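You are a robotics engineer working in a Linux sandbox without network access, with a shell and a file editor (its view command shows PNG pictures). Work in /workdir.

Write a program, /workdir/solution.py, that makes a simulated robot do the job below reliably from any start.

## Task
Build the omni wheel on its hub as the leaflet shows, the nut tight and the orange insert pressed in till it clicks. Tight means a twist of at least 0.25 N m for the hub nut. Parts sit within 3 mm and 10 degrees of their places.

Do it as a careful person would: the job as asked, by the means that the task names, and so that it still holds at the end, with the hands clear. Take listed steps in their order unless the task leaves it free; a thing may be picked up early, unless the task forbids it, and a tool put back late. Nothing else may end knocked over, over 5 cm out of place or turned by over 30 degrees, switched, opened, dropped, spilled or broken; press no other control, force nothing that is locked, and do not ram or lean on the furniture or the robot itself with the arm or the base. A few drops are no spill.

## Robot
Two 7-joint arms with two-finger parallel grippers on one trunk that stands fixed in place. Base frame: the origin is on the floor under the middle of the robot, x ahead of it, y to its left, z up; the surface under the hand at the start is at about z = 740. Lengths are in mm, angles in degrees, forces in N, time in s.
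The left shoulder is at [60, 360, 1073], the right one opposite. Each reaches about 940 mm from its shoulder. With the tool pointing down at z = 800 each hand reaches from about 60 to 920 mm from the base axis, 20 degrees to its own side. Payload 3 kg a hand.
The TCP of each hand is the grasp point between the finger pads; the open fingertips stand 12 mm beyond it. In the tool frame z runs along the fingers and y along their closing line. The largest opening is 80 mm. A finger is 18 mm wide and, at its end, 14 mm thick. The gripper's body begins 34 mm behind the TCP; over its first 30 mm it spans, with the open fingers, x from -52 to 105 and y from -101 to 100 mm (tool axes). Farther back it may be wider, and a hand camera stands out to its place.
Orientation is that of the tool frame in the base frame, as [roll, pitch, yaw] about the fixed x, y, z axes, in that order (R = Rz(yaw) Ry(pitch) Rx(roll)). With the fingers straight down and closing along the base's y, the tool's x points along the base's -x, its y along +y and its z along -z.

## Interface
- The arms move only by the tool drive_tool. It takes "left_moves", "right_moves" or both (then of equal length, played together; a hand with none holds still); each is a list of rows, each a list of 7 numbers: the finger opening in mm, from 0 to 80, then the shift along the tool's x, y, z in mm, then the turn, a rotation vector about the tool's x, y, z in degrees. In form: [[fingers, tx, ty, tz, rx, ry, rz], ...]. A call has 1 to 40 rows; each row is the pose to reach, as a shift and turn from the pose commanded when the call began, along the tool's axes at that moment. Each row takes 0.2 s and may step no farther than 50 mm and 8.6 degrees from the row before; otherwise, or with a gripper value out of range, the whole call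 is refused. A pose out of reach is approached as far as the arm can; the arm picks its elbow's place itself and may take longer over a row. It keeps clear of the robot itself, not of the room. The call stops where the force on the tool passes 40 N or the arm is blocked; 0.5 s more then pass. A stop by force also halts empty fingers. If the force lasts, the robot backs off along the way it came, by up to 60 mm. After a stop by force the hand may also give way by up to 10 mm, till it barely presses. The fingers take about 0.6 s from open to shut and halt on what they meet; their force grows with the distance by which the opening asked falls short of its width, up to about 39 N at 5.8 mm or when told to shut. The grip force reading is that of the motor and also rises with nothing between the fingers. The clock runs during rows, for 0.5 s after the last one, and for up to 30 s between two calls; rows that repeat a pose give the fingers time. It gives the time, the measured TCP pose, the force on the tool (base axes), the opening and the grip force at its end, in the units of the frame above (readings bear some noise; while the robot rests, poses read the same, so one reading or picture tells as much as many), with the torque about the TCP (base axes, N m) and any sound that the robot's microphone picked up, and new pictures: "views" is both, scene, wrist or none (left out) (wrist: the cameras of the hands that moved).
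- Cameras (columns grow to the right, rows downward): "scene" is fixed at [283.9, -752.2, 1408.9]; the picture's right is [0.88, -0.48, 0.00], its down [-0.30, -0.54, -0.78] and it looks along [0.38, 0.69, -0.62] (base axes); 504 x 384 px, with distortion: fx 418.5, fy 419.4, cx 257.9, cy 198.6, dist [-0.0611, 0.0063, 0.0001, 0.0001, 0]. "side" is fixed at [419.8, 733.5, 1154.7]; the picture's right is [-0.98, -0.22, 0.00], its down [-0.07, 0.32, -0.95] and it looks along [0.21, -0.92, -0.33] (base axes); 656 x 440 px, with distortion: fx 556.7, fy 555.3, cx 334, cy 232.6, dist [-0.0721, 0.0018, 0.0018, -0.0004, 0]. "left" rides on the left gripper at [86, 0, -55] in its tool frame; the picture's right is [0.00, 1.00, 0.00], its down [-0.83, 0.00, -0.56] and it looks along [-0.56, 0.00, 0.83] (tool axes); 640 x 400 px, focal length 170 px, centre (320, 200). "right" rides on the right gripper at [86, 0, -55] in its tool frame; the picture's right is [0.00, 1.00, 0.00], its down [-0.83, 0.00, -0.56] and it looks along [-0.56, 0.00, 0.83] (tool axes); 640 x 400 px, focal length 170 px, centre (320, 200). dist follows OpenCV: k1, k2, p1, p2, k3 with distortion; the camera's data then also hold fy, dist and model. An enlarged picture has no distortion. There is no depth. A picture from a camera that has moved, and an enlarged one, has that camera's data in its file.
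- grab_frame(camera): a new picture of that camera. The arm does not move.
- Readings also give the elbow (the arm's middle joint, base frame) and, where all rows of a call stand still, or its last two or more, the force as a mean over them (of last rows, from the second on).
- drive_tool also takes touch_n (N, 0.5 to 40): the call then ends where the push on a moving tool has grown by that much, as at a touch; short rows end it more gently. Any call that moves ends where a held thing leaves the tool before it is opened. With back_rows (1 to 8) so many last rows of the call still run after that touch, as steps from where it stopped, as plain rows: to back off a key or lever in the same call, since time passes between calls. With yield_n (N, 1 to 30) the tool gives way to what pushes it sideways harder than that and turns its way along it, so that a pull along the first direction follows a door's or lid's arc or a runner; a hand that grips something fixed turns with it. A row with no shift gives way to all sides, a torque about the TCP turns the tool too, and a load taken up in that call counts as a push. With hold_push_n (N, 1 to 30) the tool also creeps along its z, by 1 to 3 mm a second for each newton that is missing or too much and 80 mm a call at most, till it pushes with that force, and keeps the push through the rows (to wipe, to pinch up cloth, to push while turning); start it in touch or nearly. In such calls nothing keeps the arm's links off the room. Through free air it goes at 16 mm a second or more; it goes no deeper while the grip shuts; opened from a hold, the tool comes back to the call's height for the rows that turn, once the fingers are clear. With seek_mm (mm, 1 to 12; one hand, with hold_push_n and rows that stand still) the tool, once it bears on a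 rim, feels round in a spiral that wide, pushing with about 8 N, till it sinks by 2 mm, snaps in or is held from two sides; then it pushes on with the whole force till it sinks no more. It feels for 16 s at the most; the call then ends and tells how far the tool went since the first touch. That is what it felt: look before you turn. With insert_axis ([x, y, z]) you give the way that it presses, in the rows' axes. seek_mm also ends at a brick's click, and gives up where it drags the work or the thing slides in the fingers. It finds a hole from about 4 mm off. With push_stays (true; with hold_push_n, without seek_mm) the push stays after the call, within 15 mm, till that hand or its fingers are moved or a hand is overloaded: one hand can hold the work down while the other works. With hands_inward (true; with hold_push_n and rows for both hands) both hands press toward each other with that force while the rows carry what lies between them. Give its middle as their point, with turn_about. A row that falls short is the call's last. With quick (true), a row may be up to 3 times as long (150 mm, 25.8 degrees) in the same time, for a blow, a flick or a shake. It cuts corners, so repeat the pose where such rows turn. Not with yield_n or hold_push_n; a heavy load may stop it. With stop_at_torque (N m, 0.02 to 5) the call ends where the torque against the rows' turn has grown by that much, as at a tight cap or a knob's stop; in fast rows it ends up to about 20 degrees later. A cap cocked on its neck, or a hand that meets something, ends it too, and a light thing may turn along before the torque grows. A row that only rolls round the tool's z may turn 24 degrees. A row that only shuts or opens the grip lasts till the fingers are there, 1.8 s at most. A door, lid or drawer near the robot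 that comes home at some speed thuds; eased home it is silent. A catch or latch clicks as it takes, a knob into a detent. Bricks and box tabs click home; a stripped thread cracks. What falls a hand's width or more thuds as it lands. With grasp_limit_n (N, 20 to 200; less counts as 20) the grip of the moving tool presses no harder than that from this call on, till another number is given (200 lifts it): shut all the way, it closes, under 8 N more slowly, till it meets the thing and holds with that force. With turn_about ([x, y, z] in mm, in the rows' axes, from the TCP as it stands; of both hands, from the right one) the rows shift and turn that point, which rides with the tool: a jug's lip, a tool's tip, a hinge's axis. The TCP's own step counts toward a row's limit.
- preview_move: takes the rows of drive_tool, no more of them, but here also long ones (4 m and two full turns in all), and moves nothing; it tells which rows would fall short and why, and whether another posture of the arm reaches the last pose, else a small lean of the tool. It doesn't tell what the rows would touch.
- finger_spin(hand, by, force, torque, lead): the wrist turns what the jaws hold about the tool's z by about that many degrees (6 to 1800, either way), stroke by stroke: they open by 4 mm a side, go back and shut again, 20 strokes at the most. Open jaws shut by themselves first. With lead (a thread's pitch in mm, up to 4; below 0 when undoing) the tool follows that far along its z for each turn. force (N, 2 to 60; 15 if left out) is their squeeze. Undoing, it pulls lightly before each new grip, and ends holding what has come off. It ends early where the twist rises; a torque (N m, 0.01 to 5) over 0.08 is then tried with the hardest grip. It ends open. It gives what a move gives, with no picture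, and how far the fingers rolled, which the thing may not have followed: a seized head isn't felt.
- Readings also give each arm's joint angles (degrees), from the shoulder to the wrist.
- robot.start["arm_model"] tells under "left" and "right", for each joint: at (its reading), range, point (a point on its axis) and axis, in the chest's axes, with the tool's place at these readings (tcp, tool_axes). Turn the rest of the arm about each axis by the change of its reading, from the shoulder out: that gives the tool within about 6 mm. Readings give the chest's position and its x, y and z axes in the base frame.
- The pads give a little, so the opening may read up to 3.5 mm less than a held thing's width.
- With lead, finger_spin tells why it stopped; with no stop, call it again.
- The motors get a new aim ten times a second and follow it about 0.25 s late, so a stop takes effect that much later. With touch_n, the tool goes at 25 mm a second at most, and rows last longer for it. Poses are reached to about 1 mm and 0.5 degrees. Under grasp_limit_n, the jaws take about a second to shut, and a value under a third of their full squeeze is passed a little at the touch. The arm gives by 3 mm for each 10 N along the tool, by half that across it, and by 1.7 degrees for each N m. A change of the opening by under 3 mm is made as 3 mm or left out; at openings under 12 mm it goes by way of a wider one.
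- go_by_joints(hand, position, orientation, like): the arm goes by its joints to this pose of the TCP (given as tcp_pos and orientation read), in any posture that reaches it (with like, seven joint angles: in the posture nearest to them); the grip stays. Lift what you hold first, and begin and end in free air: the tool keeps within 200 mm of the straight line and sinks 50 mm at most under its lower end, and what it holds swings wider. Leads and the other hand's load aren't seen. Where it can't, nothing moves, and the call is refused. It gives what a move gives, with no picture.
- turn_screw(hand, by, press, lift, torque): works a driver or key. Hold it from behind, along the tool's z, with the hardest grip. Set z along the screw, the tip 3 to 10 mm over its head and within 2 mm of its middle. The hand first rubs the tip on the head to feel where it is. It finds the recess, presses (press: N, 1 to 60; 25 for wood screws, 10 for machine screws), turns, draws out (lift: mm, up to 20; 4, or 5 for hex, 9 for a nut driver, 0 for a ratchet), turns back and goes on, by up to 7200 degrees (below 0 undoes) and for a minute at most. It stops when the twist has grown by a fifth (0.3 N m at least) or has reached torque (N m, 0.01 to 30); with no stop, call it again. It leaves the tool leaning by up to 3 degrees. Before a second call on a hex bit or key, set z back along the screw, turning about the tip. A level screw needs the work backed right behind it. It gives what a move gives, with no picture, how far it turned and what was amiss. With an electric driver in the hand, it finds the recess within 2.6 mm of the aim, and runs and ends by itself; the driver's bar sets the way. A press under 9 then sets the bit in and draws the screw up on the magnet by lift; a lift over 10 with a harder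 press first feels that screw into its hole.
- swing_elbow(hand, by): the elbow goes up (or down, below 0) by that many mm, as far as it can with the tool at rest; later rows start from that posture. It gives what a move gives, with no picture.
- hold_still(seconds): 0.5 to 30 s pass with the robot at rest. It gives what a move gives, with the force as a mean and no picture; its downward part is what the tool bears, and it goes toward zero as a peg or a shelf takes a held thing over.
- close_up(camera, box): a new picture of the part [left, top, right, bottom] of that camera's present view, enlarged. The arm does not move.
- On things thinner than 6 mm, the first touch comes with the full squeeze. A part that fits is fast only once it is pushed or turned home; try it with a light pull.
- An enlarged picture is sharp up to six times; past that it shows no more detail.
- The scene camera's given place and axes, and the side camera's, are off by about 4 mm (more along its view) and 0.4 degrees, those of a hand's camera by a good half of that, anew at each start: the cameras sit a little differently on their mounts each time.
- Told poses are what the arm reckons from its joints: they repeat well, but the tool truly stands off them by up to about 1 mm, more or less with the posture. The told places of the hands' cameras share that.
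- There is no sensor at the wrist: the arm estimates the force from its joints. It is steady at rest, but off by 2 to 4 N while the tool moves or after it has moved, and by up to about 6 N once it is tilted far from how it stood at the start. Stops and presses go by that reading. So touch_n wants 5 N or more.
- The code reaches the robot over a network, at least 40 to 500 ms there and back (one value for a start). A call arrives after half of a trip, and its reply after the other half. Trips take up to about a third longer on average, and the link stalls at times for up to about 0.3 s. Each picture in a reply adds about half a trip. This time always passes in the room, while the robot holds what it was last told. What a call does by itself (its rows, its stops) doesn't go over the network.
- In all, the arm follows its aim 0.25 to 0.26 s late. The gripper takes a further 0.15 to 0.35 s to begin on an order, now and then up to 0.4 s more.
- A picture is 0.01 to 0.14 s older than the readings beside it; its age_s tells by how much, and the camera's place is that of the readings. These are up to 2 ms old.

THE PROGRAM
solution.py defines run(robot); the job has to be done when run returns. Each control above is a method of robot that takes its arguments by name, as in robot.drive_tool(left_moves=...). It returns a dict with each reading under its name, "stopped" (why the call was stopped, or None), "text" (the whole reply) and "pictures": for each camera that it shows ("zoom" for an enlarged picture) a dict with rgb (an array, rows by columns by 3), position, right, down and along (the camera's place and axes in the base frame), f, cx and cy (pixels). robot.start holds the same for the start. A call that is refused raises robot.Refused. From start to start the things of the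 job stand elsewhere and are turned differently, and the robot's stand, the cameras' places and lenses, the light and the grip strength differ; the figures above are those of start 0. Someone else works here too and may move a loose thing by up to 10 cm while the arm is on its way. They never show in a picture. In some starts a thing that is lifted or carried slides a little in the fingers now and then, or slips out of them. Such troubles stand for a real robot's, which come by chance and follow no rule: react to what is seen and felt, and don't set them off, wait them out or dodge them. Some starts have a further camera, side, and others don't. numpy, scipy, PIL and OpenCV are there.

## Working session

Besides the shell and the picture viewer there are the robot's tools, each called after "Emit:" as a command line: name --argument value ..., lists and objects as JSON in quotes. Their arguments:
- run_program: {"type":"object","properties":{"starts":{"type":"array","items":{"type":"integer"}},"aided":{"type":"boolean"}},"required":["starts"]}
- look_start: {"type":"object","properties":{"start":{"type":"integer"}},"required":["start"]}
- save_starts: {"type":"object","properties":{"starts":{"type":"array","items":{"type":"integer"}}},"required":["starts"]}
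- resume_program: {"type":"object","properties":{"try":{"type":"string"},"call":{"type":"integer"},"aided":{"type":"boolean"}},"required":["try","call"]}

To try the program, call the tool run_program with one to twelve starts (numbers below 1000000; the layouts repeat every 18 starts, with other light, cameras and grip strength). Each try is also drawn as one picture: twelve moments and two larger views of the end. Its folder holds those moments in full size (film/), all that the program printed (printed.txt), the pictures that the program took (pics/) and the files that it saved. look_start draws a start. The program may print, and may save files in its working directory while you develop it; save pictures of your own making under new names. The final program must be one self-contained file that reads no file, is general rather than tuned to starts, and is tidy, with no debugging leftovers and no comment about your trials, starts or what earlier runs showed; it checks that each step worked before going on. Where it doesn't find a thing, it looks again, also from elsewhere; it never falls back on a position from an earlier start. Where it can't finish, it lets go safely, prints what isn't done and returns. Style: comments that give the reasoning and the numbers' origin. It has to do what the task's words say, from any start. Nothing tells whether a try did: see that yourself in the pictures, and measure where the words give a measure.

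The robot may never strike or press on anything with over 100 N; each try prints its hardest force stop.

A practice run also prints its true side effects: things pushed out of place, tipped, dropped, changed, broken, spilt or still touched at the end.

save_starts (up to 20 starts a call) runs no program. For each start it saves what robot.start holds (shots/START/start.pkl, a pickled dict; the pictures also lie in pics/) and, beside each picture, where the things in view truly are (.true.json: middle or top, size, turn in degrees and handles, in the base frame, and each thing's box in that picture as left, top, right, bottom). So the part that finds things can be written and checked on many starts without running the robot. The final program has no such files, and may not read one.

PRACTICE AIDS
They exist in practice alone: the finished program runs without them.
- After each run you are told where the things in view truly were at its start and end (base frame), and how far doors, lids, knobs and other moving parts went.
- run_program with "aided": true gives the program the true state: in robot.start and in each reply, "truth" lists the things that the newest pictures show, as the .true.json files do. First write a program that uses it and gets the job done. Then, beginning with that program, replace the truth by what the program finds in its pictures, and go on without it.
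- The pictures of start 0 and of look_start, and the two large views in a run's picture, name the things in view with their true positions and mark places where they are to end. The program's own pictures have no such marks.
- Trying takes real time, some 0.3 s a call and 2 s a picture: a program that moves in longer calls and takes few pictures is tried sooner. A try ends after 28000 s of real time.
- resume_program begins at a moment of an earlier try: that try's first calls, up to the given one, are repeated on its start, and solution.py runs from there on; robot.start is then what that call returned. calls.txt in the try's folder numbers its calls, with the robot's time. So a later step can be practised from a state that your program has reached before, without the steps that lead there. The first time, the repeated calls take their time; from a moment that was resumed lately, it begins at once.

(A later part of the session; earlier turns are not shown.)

View /workdir/w/m.png

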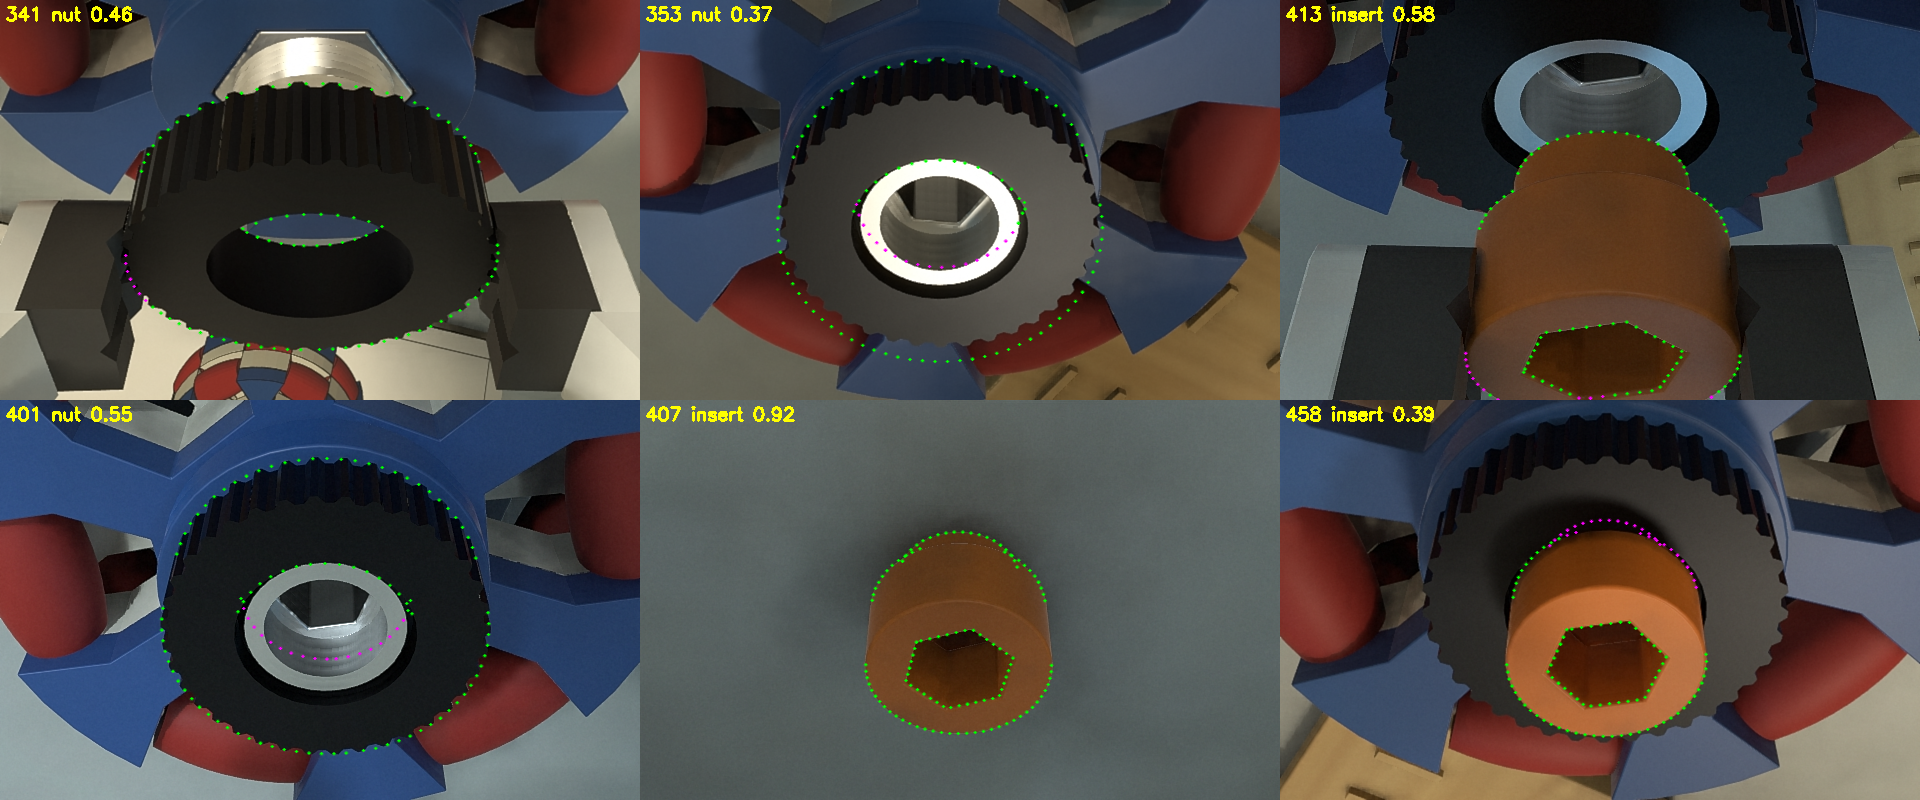

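```bash
cd /workdir && wc -l src/*.py && cat build.sh && cat src/a_head.py src/b_shapes.py
```

```text
  130 src/a_head.py
  170 src/b_shapes.py
  273 src/c_vision.py
  164 src/d_arm.py
  229 src/e_plan.py
  639 src/f_job.py
 1605 total
#!/bin/bash
# build.sh [dev] [extra file]
cd /workdir; cat src/*.py > solution.py
[ "$1" = dev ] && cat w/z_dev.py >> solution.py
[ -n "$2" ] && cat "$2" >> solution.py
python -c "import ast;ast.parse(open('/workdir/solution.py').read())"; wc -l solution.py
"""Build the omni wheel on its hub, in the leaflet's order.

Six rollers go into the blue bottom plate, then the white middle plate, six
more rollers, the blue top plate, the nut (tightened) and the orange insert
(pressed in till it clicks).

The hand cameras find the parts by fitting their known outlines to the edges in
the pictures.  Every grip is planned against a height map of the table and a
model of the hand.  Before a part goes in, it and its place are measured in the
same pictures, so that errors of the camera's mount and of the arm cancel.

Lengths are in mm, angles in degrees, forces in N.  A pose is a 4 x 4 matrix.
"""
import collections
import contextlib
import dataclasses
import functools
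import itertools
import math

import cv2
import numpy as np
from scipy.ndimage import gaussian_filter1d, map_coordinates
from scipy.spatial.transform import Rotation

TIGHT = 0.25    # N m, the twist that the task asks of the nut
PATIENCE = 6    # mishaps at one and the same part, before the program gives up

X, Y, Z = np.eye(3)


class Trouble(Exception):
    """A step did not work out; the message tells what was seen or felt."""


# ------------------------------------------------------------------ geometry

def turn(vector):
    """The rotation matrix of a rotation vector in degrees."""
    return cv2.Rodrigues(np.radians(np.asarray(vector, float)))[0]


def turn_vector(rotation):
    return Rotation.from_matrix(rotation).as_rotvec(degrees=True)


def pose(position=(0, 0, 0), rotation=np.eye(3)):
    matrix = np.eye(4)
    matrix[:3, :3], matrix[:3, 3] = rotation, position
    return matrix


def upright(position, yaw=0.0):
    return pose(position, turn(Z * yaw))


def shifted(frame, shift):
    """The same frame, moved along the base's axes."""
    return pose(frame[:3, 3] + shift, frame[:3, :3])


def turned_about(frame, point, vector):
    return pose(point, turn(vector)) @ shifted(frame, -point)


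def inverse(frame):
    return pose(-frame[:3, :3].T @ frame[:3, 3], frame[:3, :3].T)


def place(frame, points):
    return points @ frame[:3, :3].T + frame[:3, 3]


def unit(vectors):
    return vectors / np.sqrt(dot(vectors, vectors) + 1e-18)


def dot(a, b):
    return (a * b).sum(-1, keepdims=True)


def heading(vector):
    return math.degrees(math.atan2(vector[1], vector[0]))


def wrap(angle, period=360.0):
    return (angle + period / 2) % period - period / 2


def apart(a, b):
    """The level distance between two poses."""
    return float(np.linalg.norm(a[:2, 3] - b[:2, 3]))


def angle_between(a, b):
    cosine = (np.sum(a[:3, :3] * b[:3, :3]) - 1) / 2
    return math.degrees(math.acos(min(1.0, max(-1.0, cosine))))


def straight(start, goal, step=30.0):
    """Poses on the straight way to a goal that is turned by less than a quarter turn."""
    shift, rotation = goal[:3, 3] - start[:3, 3], turn_vector(goal[:3, :3] @ start[:3, :3].T)
    steps = math.ceil(max(np.linalg.norm(shift) / step, np.linalg.norm(rotation) / 6, 1))
    return [pose(start[:3, 3] + shift * k, turn(rotation * k) @ start[:3, :3])
            for k in np.arange(1, steps + 1) / steps]


def tilt_of(frame):
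    return math.degrees(math.acos(min(1.0, frame[2, 2])))


def around(degrees):
    """Level unit vectors with these headings."""
    angles = np.radians(degrees)
    return np.stack([np.cos(angles), np.sin(angles), np.zeros_like(angles)], -1)


DOWN = np.diag([-1.0, 1.0, -1.0])   # fingers down, camera on the robot's side


def pointing_down(position, yaw=0.0, lean=(0, 0, 0)):
    """A tool pose: fingers down, turned by yaw, then leaned by a level rotation vector."""
    return pose(position, turn(lean) @ turn(Z * yaw) @ DOWN)


def yaw_and_lean(tool):
    """The inverse of pointing_down."""
    axis = np.cross(-Z, tool[:3, 2])
    lean = unit(axis) * math.degrees(math.atan2(np.linalg.norm(axis), -tool[2, 2]))
    return heading(-turn(-lean) @ tool[:3, 0]), lean


# -------------------------------------------------------------------- shapes
# The parts' sizes were measured in enlarged pictures, to about 0.1 mm.

SIXTHS = np.arange(6) * 60.0
STAR_RADIUS = 60.35
SEAT_RADIUS = 51.7      # of the notches that take a roller's pins
SEAT_DEPTH = 2.8        # a seated roller's axis under its plate's top
HUB_HEIGHT = 33.3       # the bottom plate's top over the table
HEX_TOP, THREAD_TOP = 39.6, 49.0    # over the bottom plate's top


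def circle(radius):
    return radius * around(np.arange(0, 360, 7.5))[:, :2]


def hexagon(across_flats):
    """With a flat that faces along x."""
    return across_flats / math.sqrt(3) * around(SIXTHS + 30)[:, :2]


def star(gap_heading):
    """A plate's outline: six gaps, 31.3 mm wide where a roller lies, narrower inside."""
    half = [(math.sqrt(STAR_RADIUS ** 2 - 15.67 ** 2), 15.67), (41.0, 15.67), (27.0, 8.46)]
    gap = [(x, -y) for x, y in half] + half[::-1]
    sector = np.vstack([gap, STAR_RADIUS * around(np.linspace(21, 39, 4))[:, :2]])
    return np.vstack([sector @ turn(Z * (gap_heading + a))[:2, :2].T for a in SIXTHS])


def along_outline(polygon, spacing):
    """Evenly spaced points on a closed polygon, and its directions there."""
    sides = np.roll(polygon, -1, 0) - polygon
    lengths = np.linalg.norm(sides, axis=1)
    ends = np.cumsum(lengths)
    at = np.arange(spacing / 2, ends[-1], spacing)
    side = np.searchsorted(ends, at)
    directions = sides[side] / lengths[side, None]
    return polygon[side] + directions * (at - ends[side] + lengths[side])[:, None], directions


def at_height(points, z):
    return np.column_stack([points, np.broadcast_to(z, len(points))])


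def fill(image, polygon, value):
    """Fill a polygon given as (row, column), to a sixteenth of a cell."""
    cv2.fillPoly(image, [np.round(polygon[:, ::-1] * 16).astype(np.int32)], float(value), shift=4)


class Prisms:
    """A part made of upright prisms (outline, bottom, top), listed upward, and a hole.

    tint: the weights of red, green and blue that set it off from its surroundings.
    rims: outlines whose top edge is followed all round.  Of the others only the
    silhouette is used, where the tint tells inside from outside.
    """
    CELL, HALF = 0.5, 64.0

    def __init__(self, name, colour, tint, prisms, hole, period, rims=(), spacing=2.0):
        self.name, self.colour, self.tint, self.period = name, colour, np.array(tint, float), period
        self.bottom, self.top = prisms[0][1], prisms[-1][2]
        self.radius = max(np.linalg.norm(outline, axis=1).max() for outline, _, _ in prisms)
        self.low, self.high = np.full((2, 257, 257), np.nan, np.float32)
        for (outline, _, top), (upper, bottom, _) in zip(prisms, prisms[::-1]):
            fill(self.high, (outline + self.HALF) / self.CELL, top)
            fill(self.low, (upper + self.HALF) / self.CELL, bottom)
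        fill(self.high, (hole + self.HALF) / self.CELL, np.nan)
        walls = list(prisms) + [(hole[::-1], self.bottom, self.top)]
        rings = []
        for index, (outline, bottom, top) in enumerate(walls):
            points, directions = along_outline(outline, spacing)
            rings.append(np.column_stack([points, directions,
                                          np.tile([bottom, top, index in rims], (len(points), 1))]))
        self.rings = np.vstack(rings)
        self.rims_only = colour == "white"
        solid = ~np.isnan(self.high)
        xy = np.argwhere(solid) * self.CELL - self.HALF
        self.cloud = np.vstack([at_height(xy, self.high[solid]), at_height(xy, self.low[solid])]
                               + [at_height(along_outline(outline, 0.7)[0], z)
                                  for outline, bottom, top in prisms for z in np.arange(bottom, top, 1.0)])

    def blocks(self, points, eye, behind):
        """Whether the sight lines to these points meet the part (also behind them, if asked)."""
        first = np.full(len(points), self.bottom) if behind else points[:, 2] + 0.5
        z = first[:, None] + (self.top - first[:, None]) * np.linspace(0.02, 0.98, 20)
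        rays = (eye - points)[:, :2] / np.maximum(eye[2] - points[:, 2:], 1.0)
        xy = points[:, None, :2] + (z - points[:, 2:])[..., None] * rays[:, None]
        i, j = np.clip(np.round((xy + self.HALF) / self.CELL).astype(int), 0, 256).transpose(2, 0, 1)
        return ((z > self.low[i, j]) & (z < self.high[i, j])).any(1)

    def edges(self, eye):
        """Edge points seen from the eye, their tangents and their outward normals."""
        xy, (bottom, top, rim) = self.rings[:, :2], self.rings[:, 4:].T
        tangents = at_height(self.rings[:, 2:4], 0.0)
        normals = np.cross(tangents, Z)
        rim = rim > 0
        facing = ((eye[:2] - xy) * normals[:, :2]).sum(1) > 0
        points = at_height(xy, np.where(facing & ~rim, bottom, top))
        seen = rim & ~self.blocks(points + Z * 0.2, eye, False)
        if not self.rims_only:
            seen |= ~rim & ~self.blocks(points + normals, eye, True)
        return points[seen], tangents[seen], normals[seen]


class Barrel:
    """A roller along x: a parabolic barrel with a pin at each end."""
    name, colour, tint, period = "roller", "red", np.array([1.0, -1.0, 0.0]), 180
    HALF_LENGTH, MIDDLE, END, PIN_TIP, PIN = 15.0, 10.0, 8.15, 20.0, 1.6
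    bottom, top, radius, rims_only = -MIDDLE, MIDDLE, PIN_TIP, False

    def __init__(self):
        x, angle = (grid.ravel() for grid in np.meshgrid(np.linspace(-20, 20, 81), np.arange(0, 360, 3.0)))
        radius = np.where(abs(x) > self.HALF_LENGTH, self.PIN, self.girth(x))
        self.cloud = np.column_stack([x, radius[:, None] * around(angle)[:, :2]])

    def girth(self, x):
        return self.MIDDLE - (self.MIDDLE - self.END) * (x / self.HALF_LENGTH) ** 2

    def edges(self, eye):
        """The silhouette: where sight lines graze the barrel, and parts of the two end circles."""
        bend = 2 * (self.MIDDLE - self.END) / self.HALF_LENGTH ** 2
        x = np.linspace(-0.92, 0.92, 19) * self.HALF_LENGTH
        cosine = (self.girth(x) - bend * x * (eye[0] - x)) / math.hypot(eye[1], eye[2])
        x, spread = x[abs(cosine) < 1], np.degrees(np.arccos(cosine[abs(cosine) < 1]))
        x = np.tile(x, 2)
        radial = around(heading(eye[1:]) + np.concatenate([spread, -spread]))[:, :2]
        points = [np.column_stack([x, self.girth(x)[:, None] * radial])]
        normals = [np.column_stack([bend * x, radial])]
        tangents = [np.cross(normals[0], points[0] - eye)]
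        ring = np.roll(around(np.arange(0, 360, 10.0)), 1, 1)
        for end in (-1, 1):
            rim = self.END * ring + X * end * self.HALF_LENGTH
            side = ring + X * end * bend * self.HALF_LENGTH
            seen = (((eye - rim) * side).sum(1) > 0) != (end * eye[0] > self.HALF_LENGTH)
            points.append(rim[seen])
            normals.append(side[seen] + X * end)
            tangents.append(np.cross(X, ring[seen]))
        return np.vstack(points), unit(np.vstack(tangents)), unit(np.vstack(normals))


# All frames have x through a flat of the hub's hexagon when the part is in its place.
# The bottom plate's frame, the wheel's frame, lies in its top; the others' in their undersides.
BLUE, ORANGE, GREY = (-1, 0, 1), (1, 0, -1), np.full(3, 1 / 3)
BOTTOM_PLATE = Prisms("bottom plate", "blue", BLUE, [(star(0), -13, 0)], circle(0.1), 60)
WHITE_PLATE = Prisms("white plate", "white", GREY, [(star(0), 0, 9), (star(30), 9, 22), (circle(21), 22, 31)],
                     hexagon(28.8), 60, rims=(1, 2, 3))
TOP_PLATE = Prisms("top plate", "blue", BLUE, [(star(30), 0, 9), (circle(26), 9, 18)], hexagon(28.8), 60)
NUT = Prisms("nut", "dark", -GREY, [(circle(23.7), 0, 11)], circle(13.3), None)
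INSERT = Prisms("insert", "orange", ORANGE, [(circle(9), 0, 7), (circle(12.4), 7, 19)], hexagon(13), 60,
                rims=(2,), spacing=1.2)
HUB = Prisms("hub", "white", GREY, [(hexagon(28), 0, HEX_TOP), (circle(12), HEX_TOP, THREAD_TOP)], circle(9.1),
             None, rims=(1, 2), spacing=1.0)
ROLLER = Barrel()
# How high each part's frame stands over the wheel's frame when it is in its place.
LEVEL = {WHITE_PLATE: 0.0, TOP_PLATE: 22.0, NUT: 40.0, INSERT: THREAD_TOP - 7}


def finger_boxes(narrow, wide):
    """The room that the fingers take between two openings, as boxes (low corner, high
    corner) in the tool frame.  Behind the pads they flare outward by 12 mm."""
    steps = [(9, 14, -6.5, 12), (10, 19, -13, -6.5), (10, 23, -19, -13), (10, 27, -34, -19)]
    finger = np.array([[(-x, narrow / 2, back), (x, wide / 2 + y, front)] for x, y, back, front in steps])
    return np.vstack([finger, np.sort(finger * [1, -1, 1], 1)])


# The palm, its wider back, the plug's housing, the camera, its rod, and the wrist.
BODY_BOXES = np.array([[(-22, -101, -64), (22, 101, -34)], [(-32, -103, -105), (32, 103, -64)],
                       [(-52, -17, -100), (-18, 17, -40)], [(70, -18, -80), (108, 18, -40)],
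                       [(20, -8, -95), (70, 8, -58)], [(-48, -48, -160), (48, 48, -100)]], float)
```

```bash
cd /workdir && cat src/c_vision.py
```

```text
# -------------------------------------------------------------------- vision

# Colours as (log red/green, log green/blue) where the table is neutral, and how far
# from that a pixel may lie.  The wooden trays read (0.2, 0.35), yellow cables (0.2, 1.2).
CHROMA = {"red": (0.9, 0.05, 0.4), "orange": (0.62, 0.68, 0.3), "blue": (-0.35, -0.48, 0.33),
          "white": (0.0, 0.0, 0.25)}
CELL = 2.0      # of the plan views in which parts are sought
SEEN = 0.45     # a true part scores 0.6 to 1, anything else mostly under 0.4


def white_gains(views):
    """Most of a survey's pixels show the grey table: find the gains that make it neutral."""
    pixels = np.vstack([view.rgb[::8, ::8].reshape(-1, 3) for view in views]) + 1.0
    cast = np.log(pixels / pixels[:, 1:2])
    usual = np.median(cast, 0)
    for _ in range(3):
        usual = np.median(cast[abs(cast - usual).max(1) < 0.08], 0)
    return np.exp(-usual)


def chroma(colours):
    logs = np.log(colours + 0.05)
    return logs[..., 0] - logs[..., 1], logs[..., 1] - logs[..., 2]


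def likeness(colours, colour):
    """From 0 to 1: how much each pixel looks like that colour."""
    if colour == "dark":    # the nut reads 0.1 to 0.3 of the table, shadows over 0.45
        return np.clip((0.5 - colours.max(-1)) / 0.2, 0, 1)
    a, b, spread = CHROMA[colour]
    red, yellow = chroma(colours)
    return np.clip(2.5 - 2 * np.hypot(red - a, yellow - b) / spread, 0, 1)


class View:
    """One picture of a hand camera, with the state of that hand."""

    def __init__(self, picture, arm):
        self.rgb, self.arm = picture["rgb"], arm
        self.focal, self.centre = picture["f"], np.array([picture["cx"], picture["cy"]])
        left, _, right = np.linalg.svd(np.column_stack([picture[k] for k in ("right", "down", "along")]))
        self.told = pose(picture["position"], left @ right)
        self.tool, self.width = arm.pose, arm.width
        self.hub = None     # its pose, where it may hide the part that is measured

    @property
    def camera(self):
        return self.told @ self.arm.mount

    def colours(self):
        """White balanced, and scaled so that the table reads about 1."""
        image = self.rgb * self.arm.white.astype(np.float32)
        return image / np.float32(max(np.percentile(image[::4, ::4, 1], 60), 20))

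    def project(self, points):
        """Pixel places of points in the camera's frame; (0, 0) is the first pixel's middle."""
        return self.focal * points[..., :2] / np.maximum(points[..., 2:], 1.0) + self.centre - 0.5

    def shows(self, points, margin=3.0):
        """Which points (base frame) lie in the picture and are not behind the hand or the hub."""
        pixels = self.project(place(inverse(self.camera), points))
        shown = ((pixels > margin) & (pixels < np.array(self.rgb.shape[1::-1]) - 1 - margin)).all(-1)
        # The hand comes into the picture from 14 degrees under the camera's axis.
        low_down = shown & (pixels[..., 1] > self.centre[1] + 0.25 * self.focal)
        to_tool = inverse(self.tool)
        eye = place(to_tool, self.camera[:3, 3])
        rays = place(to_tool, points[low_down]) - eye + 1e-9
        free = np.ones(len(rays), bool)
        for box in [*finger_boxes(self.width, self.width), BODY_BOXES[0]]:
            low, high = (box[0] - eye) / rays, (box[1] - eye) / rays
            enter, leave = np.minimum(low, high).max(-1), np.maximum(low, high).min(-1)
            free &= (enter > leave) | (enter > 1) | (leave < 0)
        shown[low_down] = free
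        if self.hub is not None:
            to_hub = inverse(self.hub)
            shown[shown] = ~HUB.blocks(place(to_hub, points[shown]), place(to_hub, self.camera[:3, 3]), False)
        return shown

    def plan(self, grid):
        """The picture resampled on a grid of points, and a weight that favours looking straight down."""
        rays = grid - self.camera[:3, 3]
        lengths = np.linalg.norm(rays, axis=-1)
        image = cv2.GaussianBlur(self.colours, (0, 0), 0.3 * CELL * self.focal / lengths.min())
        pixels = self.project(place(inverse(self.camera), grid)).astype(np.float32)
        return cv2.remap(image, pixels, None, cv2.INTER_LINEAR), self.shows(grid) * (rays[..., 2] / lengths) ** 12


def level_grid(low, high, z):
    x, y = np.meshgrid(np.arange(low[0], high[0], CELL), np.arange(low[1], high[1], CELL), indexing="ij")
    return np.stack([x, y, np.full_like(x, z)], -1)


def blend(views, grid, measure):
    """The weighted mean over the views of a measure taken in each one's plan."""
    total, weights = 0.0, 1e-9
    for view in views:
        image, weight = view.plan(grid)
        total, weights = total + np.atleast_3d(measure(image)) * weight[..., None], weights + weight
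    return (total / weights[..., None]).astype(np.float32)


def edge_directions(image):
    """Edges as vectors of twice their angle, so that it doesn't matter which side is brighter."""
    logs = np.log(image.mean(-1) + 0.05)
    along_x, along_y = np.gradient(logs)
    return np.dstack([along_x ** 2 - along_y ** 2, 2 * along_x * along_y]) / (
        along_x ** 2 + along_y ** 2 + 0.03 ** 2)[..., None]


def template(shape, yaw):
    """What the part should look like in a plan view; it scores 1 on a perfect match."""
    half = int(shape.radius / CELL) + 5
    frame = upright([half * CELL, half * CELL, 0], yaw)
    if shape.rims_only:
        points, _, normals = shape.edges(Z * 1e4)
        normals = normals @ frame[:3, :3].T
        kernel = np.zeros((2 * half + 1, 2 * half + 1, 2), np.float32)
        np.add.at(kernel, tuple(np.round(place(frame, points)[:, :2] / CELL).astype(int).T),
                  around(2 * np.degrees(np.arctan2(normals[:, 1], normals[:, 0])))[:, :2] / len(points))
        return kernel
    inside = np.zeros((2 * half + 1, 2 * half + 1), np.uint8)
    cloud = shape.cloud[abs(shape.cloud[:, 0]) <= ROLLER.HALF_LENGTH] if shape is ROLLER else shape.cloud
    inside[tuple(np.round(place(frame, cloud[::3] * [0.95, 0.95, 1])[:, :2] / CELL).astype(int).T)] = 1
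    rim = cv2.dilate(inside, disc(4)) - cv2.dilate(inside, disc(1))
    return (inside / inside.sum() - rim / rim.sum()).astype(np.float32)


def disc(radius):
    return cv2.getStructuringElement(cv2.MORPH_ELLIPSE, (2 * radius + 1,) * 2)


def search(views, shape, low, high, z, count):
    """Rough poses, best first, of such a part whose frame stands at height z within a rectangle."""
    margin = shape.radius + 6 * CELL
    seen_at = z + (22.0 if shape.rims_only else (shape.bottom + shape.top) / 2)    # the white star's top
    grid = level_grid(np.subtract(low, margin), np.add(high, margin), seen_at)
    evidence = blend(views, grid, edge_directions if shape.rims_only
                     else lambda image: likeness(image, shape.colour))
    yaws = [0.0] if shape in (NUT, INSERT) else np.linspace(0, shape.period, 15, endpoint=False)
    kernels = [template(shape, yaw) for yaw in yaws]
    scores = np.array([cv2.matchTemplate(evidence, kernel, cv2.TM_CCORR) for kernel in kernels])
    best, half, found = scores.max(0), len(kernels[0]) // 2, []
    while len(found) < count and best.max() > 0.3:
        i, j = np.unravel_index(best.argmax(), best.shape)
        found.append(upright([*grid[i + half, j + half, :2], z], yaws[scores[:, i, j].argmax()]))
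        cv2.circle(best, (int(j), int(i)), int(0.8 * shape.radius / CELL), 0, -1)
    return found


def match_edges(view, image, shape, frame, reach):
    """Seek the part's edges up to reach mm across where its pose puts them.

    Gives the offsets found (pixels), how they change with a small shift and turn of the
    part and of the camera, the pixels to a mm, and how many edge points were in view.
    """
    to_camera = inverse(view.camera) @ frame
    points, tangents, normals = shape.edges(inverse(to_camera)[:3, 3])
    scale = view.focal / max(to_camera[2, 3], 30.0)
    width = max(reach * scale, 2.0)
    shown = view.shows(place(frame, points), width + 2)
    points, tangents, normals = points[shown], tangents[shown], normals[shown]
    seen = place(to_camera, points)
    pixels = view.project(seen)
    along = unit(view.project(place(to_camera, points + 0.01 * tangents)) - pixels)
    across = along[:, ::-1] * [1, -1]
    outward = view.project(place(to_camera, points + 0.01 * normals)) - pixels
    across *= np.where((across * outward).sum(1) < 0, -1, 1)[:, None]

    step = max(0.5, width / 16)
    offsets = step * np.arange(-int(width / step) - 4, int(width / step) + 5)
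    spots = (pixels[:, None, None] + offsets[:, None, None] * across[:, None, None]
             + np.array([-1.0, 0.0, 1.0])[:, None] * along[:, None, None])
    profiles = map_coordinates(image, [spots[..., 1], spots[..., 0]], order=1, mode="nearest").mean(2)
    falls = -gaussian_filter1d(profiles, 1.6, axis=1, order=1)
    if shape.rims_only:     # white on grey may be lit either way
        falls = abs(falls)
    # Of two like edges, take the nearer.
    peak = (falls * (1 - 0.4 * (offsets / width) ** 2))[:, 4:-4].argmax(1) + 4
    rows = np.arange(len(peak))
    peak += falls[rows[:, None], peak[:, None] + [-1, 0, 1]].argmax(1) - 1
    before, top, after = (falls[rows, peak + k] for k in (-1, 0, 1))
    found = (top >= before) & (top >= after) & (top > 0.008)    # a step of about 3 % of the table's level
    offset = offsets[peak] + step * np.clip(0.5 * (before - after) / np.minimum(before - 2 * top + after, -1e-9), -1, 1)

    slope = np.column_stack([across, -(across * seen[:, :2]).sum(1) / seen[:, 2]]) * view.focal / seen[:, 2:]
    local = slope @ to_camera[:3, :3]
    by_part = np.hstack([local, np.radians(np.cross(points, local))])
    by_camera = -np.hstack([slope, np.radians(np.cross(seen, slope))])
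    return offset[found], np.hstack([by_part, by_camera])[found], np.full(found.sum(), scale), len(points)


def small_move(vector):
    return pose(vector[:3], turn(vector[3:]))


def fit(views, shape, frame, leeway, reach=5.0, mount_leeway=(1e-4,) * 6):
    """Move a pose till the part's edges lie on those in the pictures.

    leeway: how far it is expected to be off, along and about its own axes.  With a
    mount_leeway, the place of the (one) camera on its hand is corrected as well.
    Gives the pose and the share of the visible edge points that lie on an edge.
    """
    images = [view.colours @ shape.tint.astype(np.float32) for view in views]
    stiffness = np.diag(1 / np.concatenate([leeway, mount_leeway]) ** 2)
    moved, share = np.zeros(12), 0.0
    for window in np.geomspace(reach, 0.5, 6):
        matches = [match_edges(view, image, shape, frame, window) for view, image in zip(views, images)]
        offsets, slopes, scales = (np.concatenate([match[k] for match in matches]) for k in range(3))
        if len(offsets) < 12:
            return frame, 0.0
        move, tolerance = np.zeros(12), np.maximum(window * scales / 4, 0.6)
        for softer in (3, 2, 1, 1):     # Cauchy weights, so that stray edges count little
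            weights = 1 / (1 + ((offsets - slopes @ move) / (softer * tolerance)) ** 2) / tolerance ** 2
            move = np.linalg.solve((slopes.T * weights) @ slopes + stiffness,
                                   (slopes.T * weights) @ offsets - stiffness @ moved)
        frame, moved = frame @ small_move(move[:6]), moved + move
        if mount_leeway[0] > 0.01:
            views[0].arm.mount = views[0].arm.mount @ small_move(move[6:])
        on_edge = abs(offsets - slopes @ move) < np.maximum(0.4 * scales, 1.2)
        share = on_edge.sum() / sum(match[3] for match in matches)
    return frame, share


def coloured(view, shape, frame):
    """For each edge point in view: whether the colour just inside is the part's, and just outside is not."""
    to_camera = inverse(view.camera) @ frame
    points, _, normals = shape.edges(inverse(to_camera)[:3, 3])
    shown = view.shows(place(frame, points), 8)
    if not shown.any():
        return np.zeros(1)
    pixels = view.project(place(to_camera, points[shown]))
    outward = unit(view.project(place(to_camera, (points + 0.01 * normals)[shown])) - pixels)
    outward *= 2.5 * view.focal / to_camera[2, 3]
    inside, outside = (likeness(cv2.remap(view.colours, (pixels + side * outward)[None].astype(np.float32), None,
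                                          cv2.INTER_LINEAR)[0], shape.colour) for side in (-1, 1))
    return inside if shape.rims_only else inside - outside


def refine(views, shape, frame, leeway, reach=6.0):
    """fit, from several first guesses where a turn is too fine for the search to tell.
    The second value is a score from 0 to 1 of both edges and colour."""
    turns = (0, 20, -20) if shape is INSERT else (0,)
    frame, share = max((fit(views, shape, frame @ upright([0, 0, 0], by), leeway, reach) for by in turns),
                       key=lambda result: result[1])
    return frame, min(share, np.concatenate([coloured(view, shape, frame) for view in views]).mean() + 0.1)


def lying_leeway(shape, height, tilt):
    """How far a loose part may be from a guess.  A roller shows no turn about its x, the nut none about its z."""
    return 6, 6, height, 1e-3 if shape is ROLLER else tilt, tilt, 10 if shape.period else 1e-3


def levelled(frame):
    """A small tilt is an error of sight: a part on the table lies flat."""
    return upright(frame[:3, 3], heading(frame[:3, 0])) if tilt_of(frame) < 4 else frame


def find(views, shape, low, high, z, count):
    """(pose, score) of the parts of that shape within a rectangle, best first."""
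    found = []
    for guess in search(views, shape, low, high, z, count):
        near = sorted((view for view in views if view.shows(guess[None, :3, 3], 20)[0]),
                      key=lambda view: apart(view.camera, guess))[:3]
        if near:
            found.append(refine(near, shape, guess, lying_leeway(shape, 15, 1.5), 7.0))
    distinct = []
    for frame, score in sorted(found, key=lambda result: -result[1]):
        if score > SEEN and all(np.linalg.norm(frame[:3, 3] - other[:3, 3]) > 12 for other, _ in distinct):
            distinct.append((levelled(frame), score))
    return distinct
```

```bash
cd /workdir && cat src/d_arm.py
```

```text
# ---------------------------------------------------------------------- arms

# The hand camera in the tool frame, as the robot's description gives it.
CAMERA = pose([86, 0, -55], np.array([[0, 1, 0], [-0.826, 0, -0.564], [-0.564, 0, 0.826]]).T)
FOCAL, PICTURE = 170.0, np.array([640.0, 400.0])
# From the arm model: shoulder to elbow, elbow to wrist, the forearm's axis off
# that line, and the wrist's offsets beside and behind the TCP.
UPPER_ARM, FOREARM, FOREARM_SKEW, WRIST_BESIDE, WRIST_BEHIND = 326.6, 392.8, 12.1, 88.0, 207.0


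class Arm:
    def __init__(self, robot, side):
        self.robot, self.side = robot, side
        self.sign = 1 if side == "left" else -1
        model = robot.start["arm_model"][side]
        self.shoulder = np.add(robot.start["chest position"], model["point"][0])
        self.roll_range = model["range"][6]
        self.mount = np.eye(4)      # where the camera truly sits, in its told frame
        self.white = np.ones(3)     # the gains that make the table neutral in its pictures
        self.load = self.grip = None
        self.heard_click = False    # since it last began to lower something
        self.read(robot.start)
        self.opening = min(self.width, 80.0)    # the opening last asked for

    def read(self, reply):
        angles = reply[self.side + "_orientation"]
        self.pose = pose(reply[self.side + "_tcp_pos"],
                         Rotation.from_euler("xyz", angles, degrees=True).as_matrix())
        self.width = reply[self.side + "_gripper_width"]
        self.squeeze = reply[self.side + "_grip_force"]
        self.twist, self.roll = (reply[self.side + "_joint angles"][k] for k in (2, 6))
        self.heard_click |= any(sound in str(reply.get("heard")) for sound in ("click", "snap"))
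        return reply

    def posture(self, tool):
        """Estimate, for an elbow that points up: the reach to spare, the last joint's angle, and
        how far the wrist is swung out of the arm's plane.  It takes a stack of poses, too."""
        x, y, along, position = np.moveaxis(tool[..., :3, :], -1, 0)
        flange = position - WRIST_BEHIND * along - self.shoulder
        outward = unit(flange * [1, 1, 0])
        beside = unit(outward - along * dot(outward, along))
        for _ in range(3):
            wrist = flange - WRIST_BESIDE * beside
            span = np.sqrt(dot(wrist, wrist))
            ahead = wrist / span
            cosine = (FOREARM ** 2 + span ** 2 - UPPER_ARM ** 2) / (2 * FOREARM * span)
            dip = np.arccos(np.minimum(1.0, cosine)) + math.radians(FOREARM_SKEW)
            forearm = ahead * np.cos(dip) - unit(Z - ahead * ahead[..., 2:]) * np.sin(dip)
            beside = unit(forearm - along * dot(forearm, along))
            beside *= np.sign(dot(beside, outward))
        roll = self.sign * np.degrees(np.arctan2(-dot(beside, y), -dot(beside, x)))
        middle = sum(self.roll_range) / 2
        swing = np.degrees(np.arccos(np.minimum(dot(unit(beside * [1, 1, 0]), outward), 1)))
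        return UPPER_ARM + FOREARM - span[..., 0], middle + wrap(roll[..., 0] - middle), swing[..., 0]

    def strain(self, tool):
        """A cost that grows as the pose nears the arm's limits; infinite past them.  The estimate
        is good to about 1 mm for the reach, and to about 10 degrees for the last joint."""
        spare, roll, swing = self.posture(tool)
        free = np.minimum(roll - self.roll_range[0], self.roll_range[1] - roll)
        excess = np.maximum([(35 - spare) / 16, (10 - spare) / 2, (30 - free) / 8, (swing - 35) / 12], 0)
        return np.where((spare < 3) | (free < 10), np.inf, excess.sum(0))

    def sweep(self, start, goal, roll=None):
        """Poses from start to goal, turning the way that keeps the last joint (at roll, or
        as it now is) within its range.  Steps stay well under a row's 50 mm and 8.6 degrees."""
        roll = self.roll if roll is None else roll
        (yaw, lean), (goal_yaw, goal_lean) = yaw_and_lean(start), yaw_and_lean(goal)
        swing = wrap(heading(goal[:3, 3] - self.shoulder) - heading(start[:3, 3] - self.shoulder))
        expected = swing + self.sign * (self.posture(goal)[1] - roll)
        by = expected + wrap(goal_yaw - yaw - expected)
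        shift, tip = goal[:3, 3] - start[:3, 3], goal_lean - lean
        steps = math.ceil(max(np.linalg.norm(shift) / 35, math.hypot(by, np.linalg.norm(tip)) / 7, 1))
        return [pointing_down(start[:3, 3] + shift * k, yaw + by * k, lean + tip * k)
                for k in np.arange(1, steps + 1) / steps]

    def rows(self, poses):
        """Rows count from the measured pose, so what one call falls short is made up by the next."""
        rows, rotation = [], np.zeros(3)
        for tool in poses:
            local = inverse(self.pose) @ tool
            short = turn_vector(local[:3, :3])      # past half a turn, go on the long way round
            rotation = min(short, short - 360 * unit(short), key=lambda way: np.linalg.norm(way - rotation))
            rows.append([float(v) for v in (self.opening, *local[:3, 3], *rotation)])
        return rows

    def drive(self, poses, **options):
        """Play the poses; tell why that stopped, if it did.  24 rows turn under half a turn."""
        stopped = None
        while poses and not stopped:
            if self.off(poses[0]) > 42 or angle_between(self.pose, poses[0]) > 8:      # it fell short
                poses = straight(self.pose, poses[0]) + poses[1:]
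            moves, poses = {self.side + "_moves": self.rows(poses[:24])}, poses[24:]
            stopped = self.read(self.robot.drive_tool(**moves, **options))["stopped"]
            if self.load and self.width < self.grip.width / 2:
                name, self.load = self.load.shape.name, None
                raise Trouble(f"the {name} slipped from the fingers")
        return stopped

    def line(self, goal, step=30.0, **options):
        return self.drive(straight(self.pose, goal, step), **options)

    def off(self, goal):
        return float(np.linalg.norm(self.pose[:3, 3] - goal[:3, 3]))

    def align(self, goal, within, **options):
        """A move ends some 0.3 mm and 0.3 degrees off, by chance: repeat it till it is near enough."""
        for tries in range(8):
            stopped = self.line(goal, **options)
            slack = 1 + tries / 8
            if stopped or apart(self.pose, goal) < within * slack and angle_between(self.pose, goal) < 0.5 * slack:
                return stopped
        if self.off(goal) > 2:
            raise Trouble(f"the {self.side} hand fell short")
        return None

    def lower(self, by, force):
        """Straight down till it meets that force.  At 7 mm a second the stop, which comes
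        0.25 s late, adds about 5 N."""
        self.heard_click = False
        return self.line(shifted(self.pose, -Z * by), step=1.4, touch_n=force)

    def set_opening(self, opening):
        """The gripper may begin late, so wait till it is there, or till it stands still and squeezes."""
        self.opening = float(opening)
        for _ in range(4):
            before = self.width
            self.drive([self.pose] * 3)
            if abs(self.width - opening) < 1.5 or opening < self.width and (
                    self.squeeze > 25 or self.squeeze > 8 and abs(self.width - before) < 0.3):
                return

    def reaches(self, poses):
        """Ask the robot itself, which also knows its body and the other arm."""
        every = math.ceil(len(poses) / 39)
        moves = {self.side + "_moves": self.rows(poses[every - 1:-1:every] + poses[-1:])}
        return "every row is in reach" in self.robot.preview_move(**moves)["text"]

    def unwind(self, position):
        """Point down there with the elbow on top (these joint angles), whatever posture it had."""
        with contextlib.suppress(self.robot.Refused):
            self.read(self.robot.go_by_joints(hand=self.side, position=position, orientation=[180, 0, 180],
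                                              like=[-14, 15, 0, 110, 0, 57, -14]))

    def spin(self, by, squeeze, torque):
        """Turn the nut (1.5 mm a turn) between the fingers; tell whether it resisted with that torque."""
        reply = self.read(self.robot.finger_spin(hand=self.side, by=by, force=squeeze, torque=torque, lead=1.5))
        self.opening = min(self.width, 80.0)
        return "torque asked for" in (reply["stopped"] or "")

    def picture(self, box):
        reply = self.robot.close_up(camera=self.side, box=[float(v) for v in box])
        return View(reply["pictures"]["zoom"], self)

    def look(self, point, radius):
        """An enlarged picture of what lies within radius of a point."""
        x, y, depth = place(inverse(self.pose @ CAMERA), np.asarray(point, float))
        centre = PICTURE / 2 + FOCAL * np.array([x, y]) / depth
        zoom = np.clip(200 * depth / (FOCAL * radius), 1.05, 6)
        half = PICTURE / 2 / zoom
        centre = np.clip(centre, half, PICTURE - half)
        return self.picture([*(centre - half), *(centre + half)])
```

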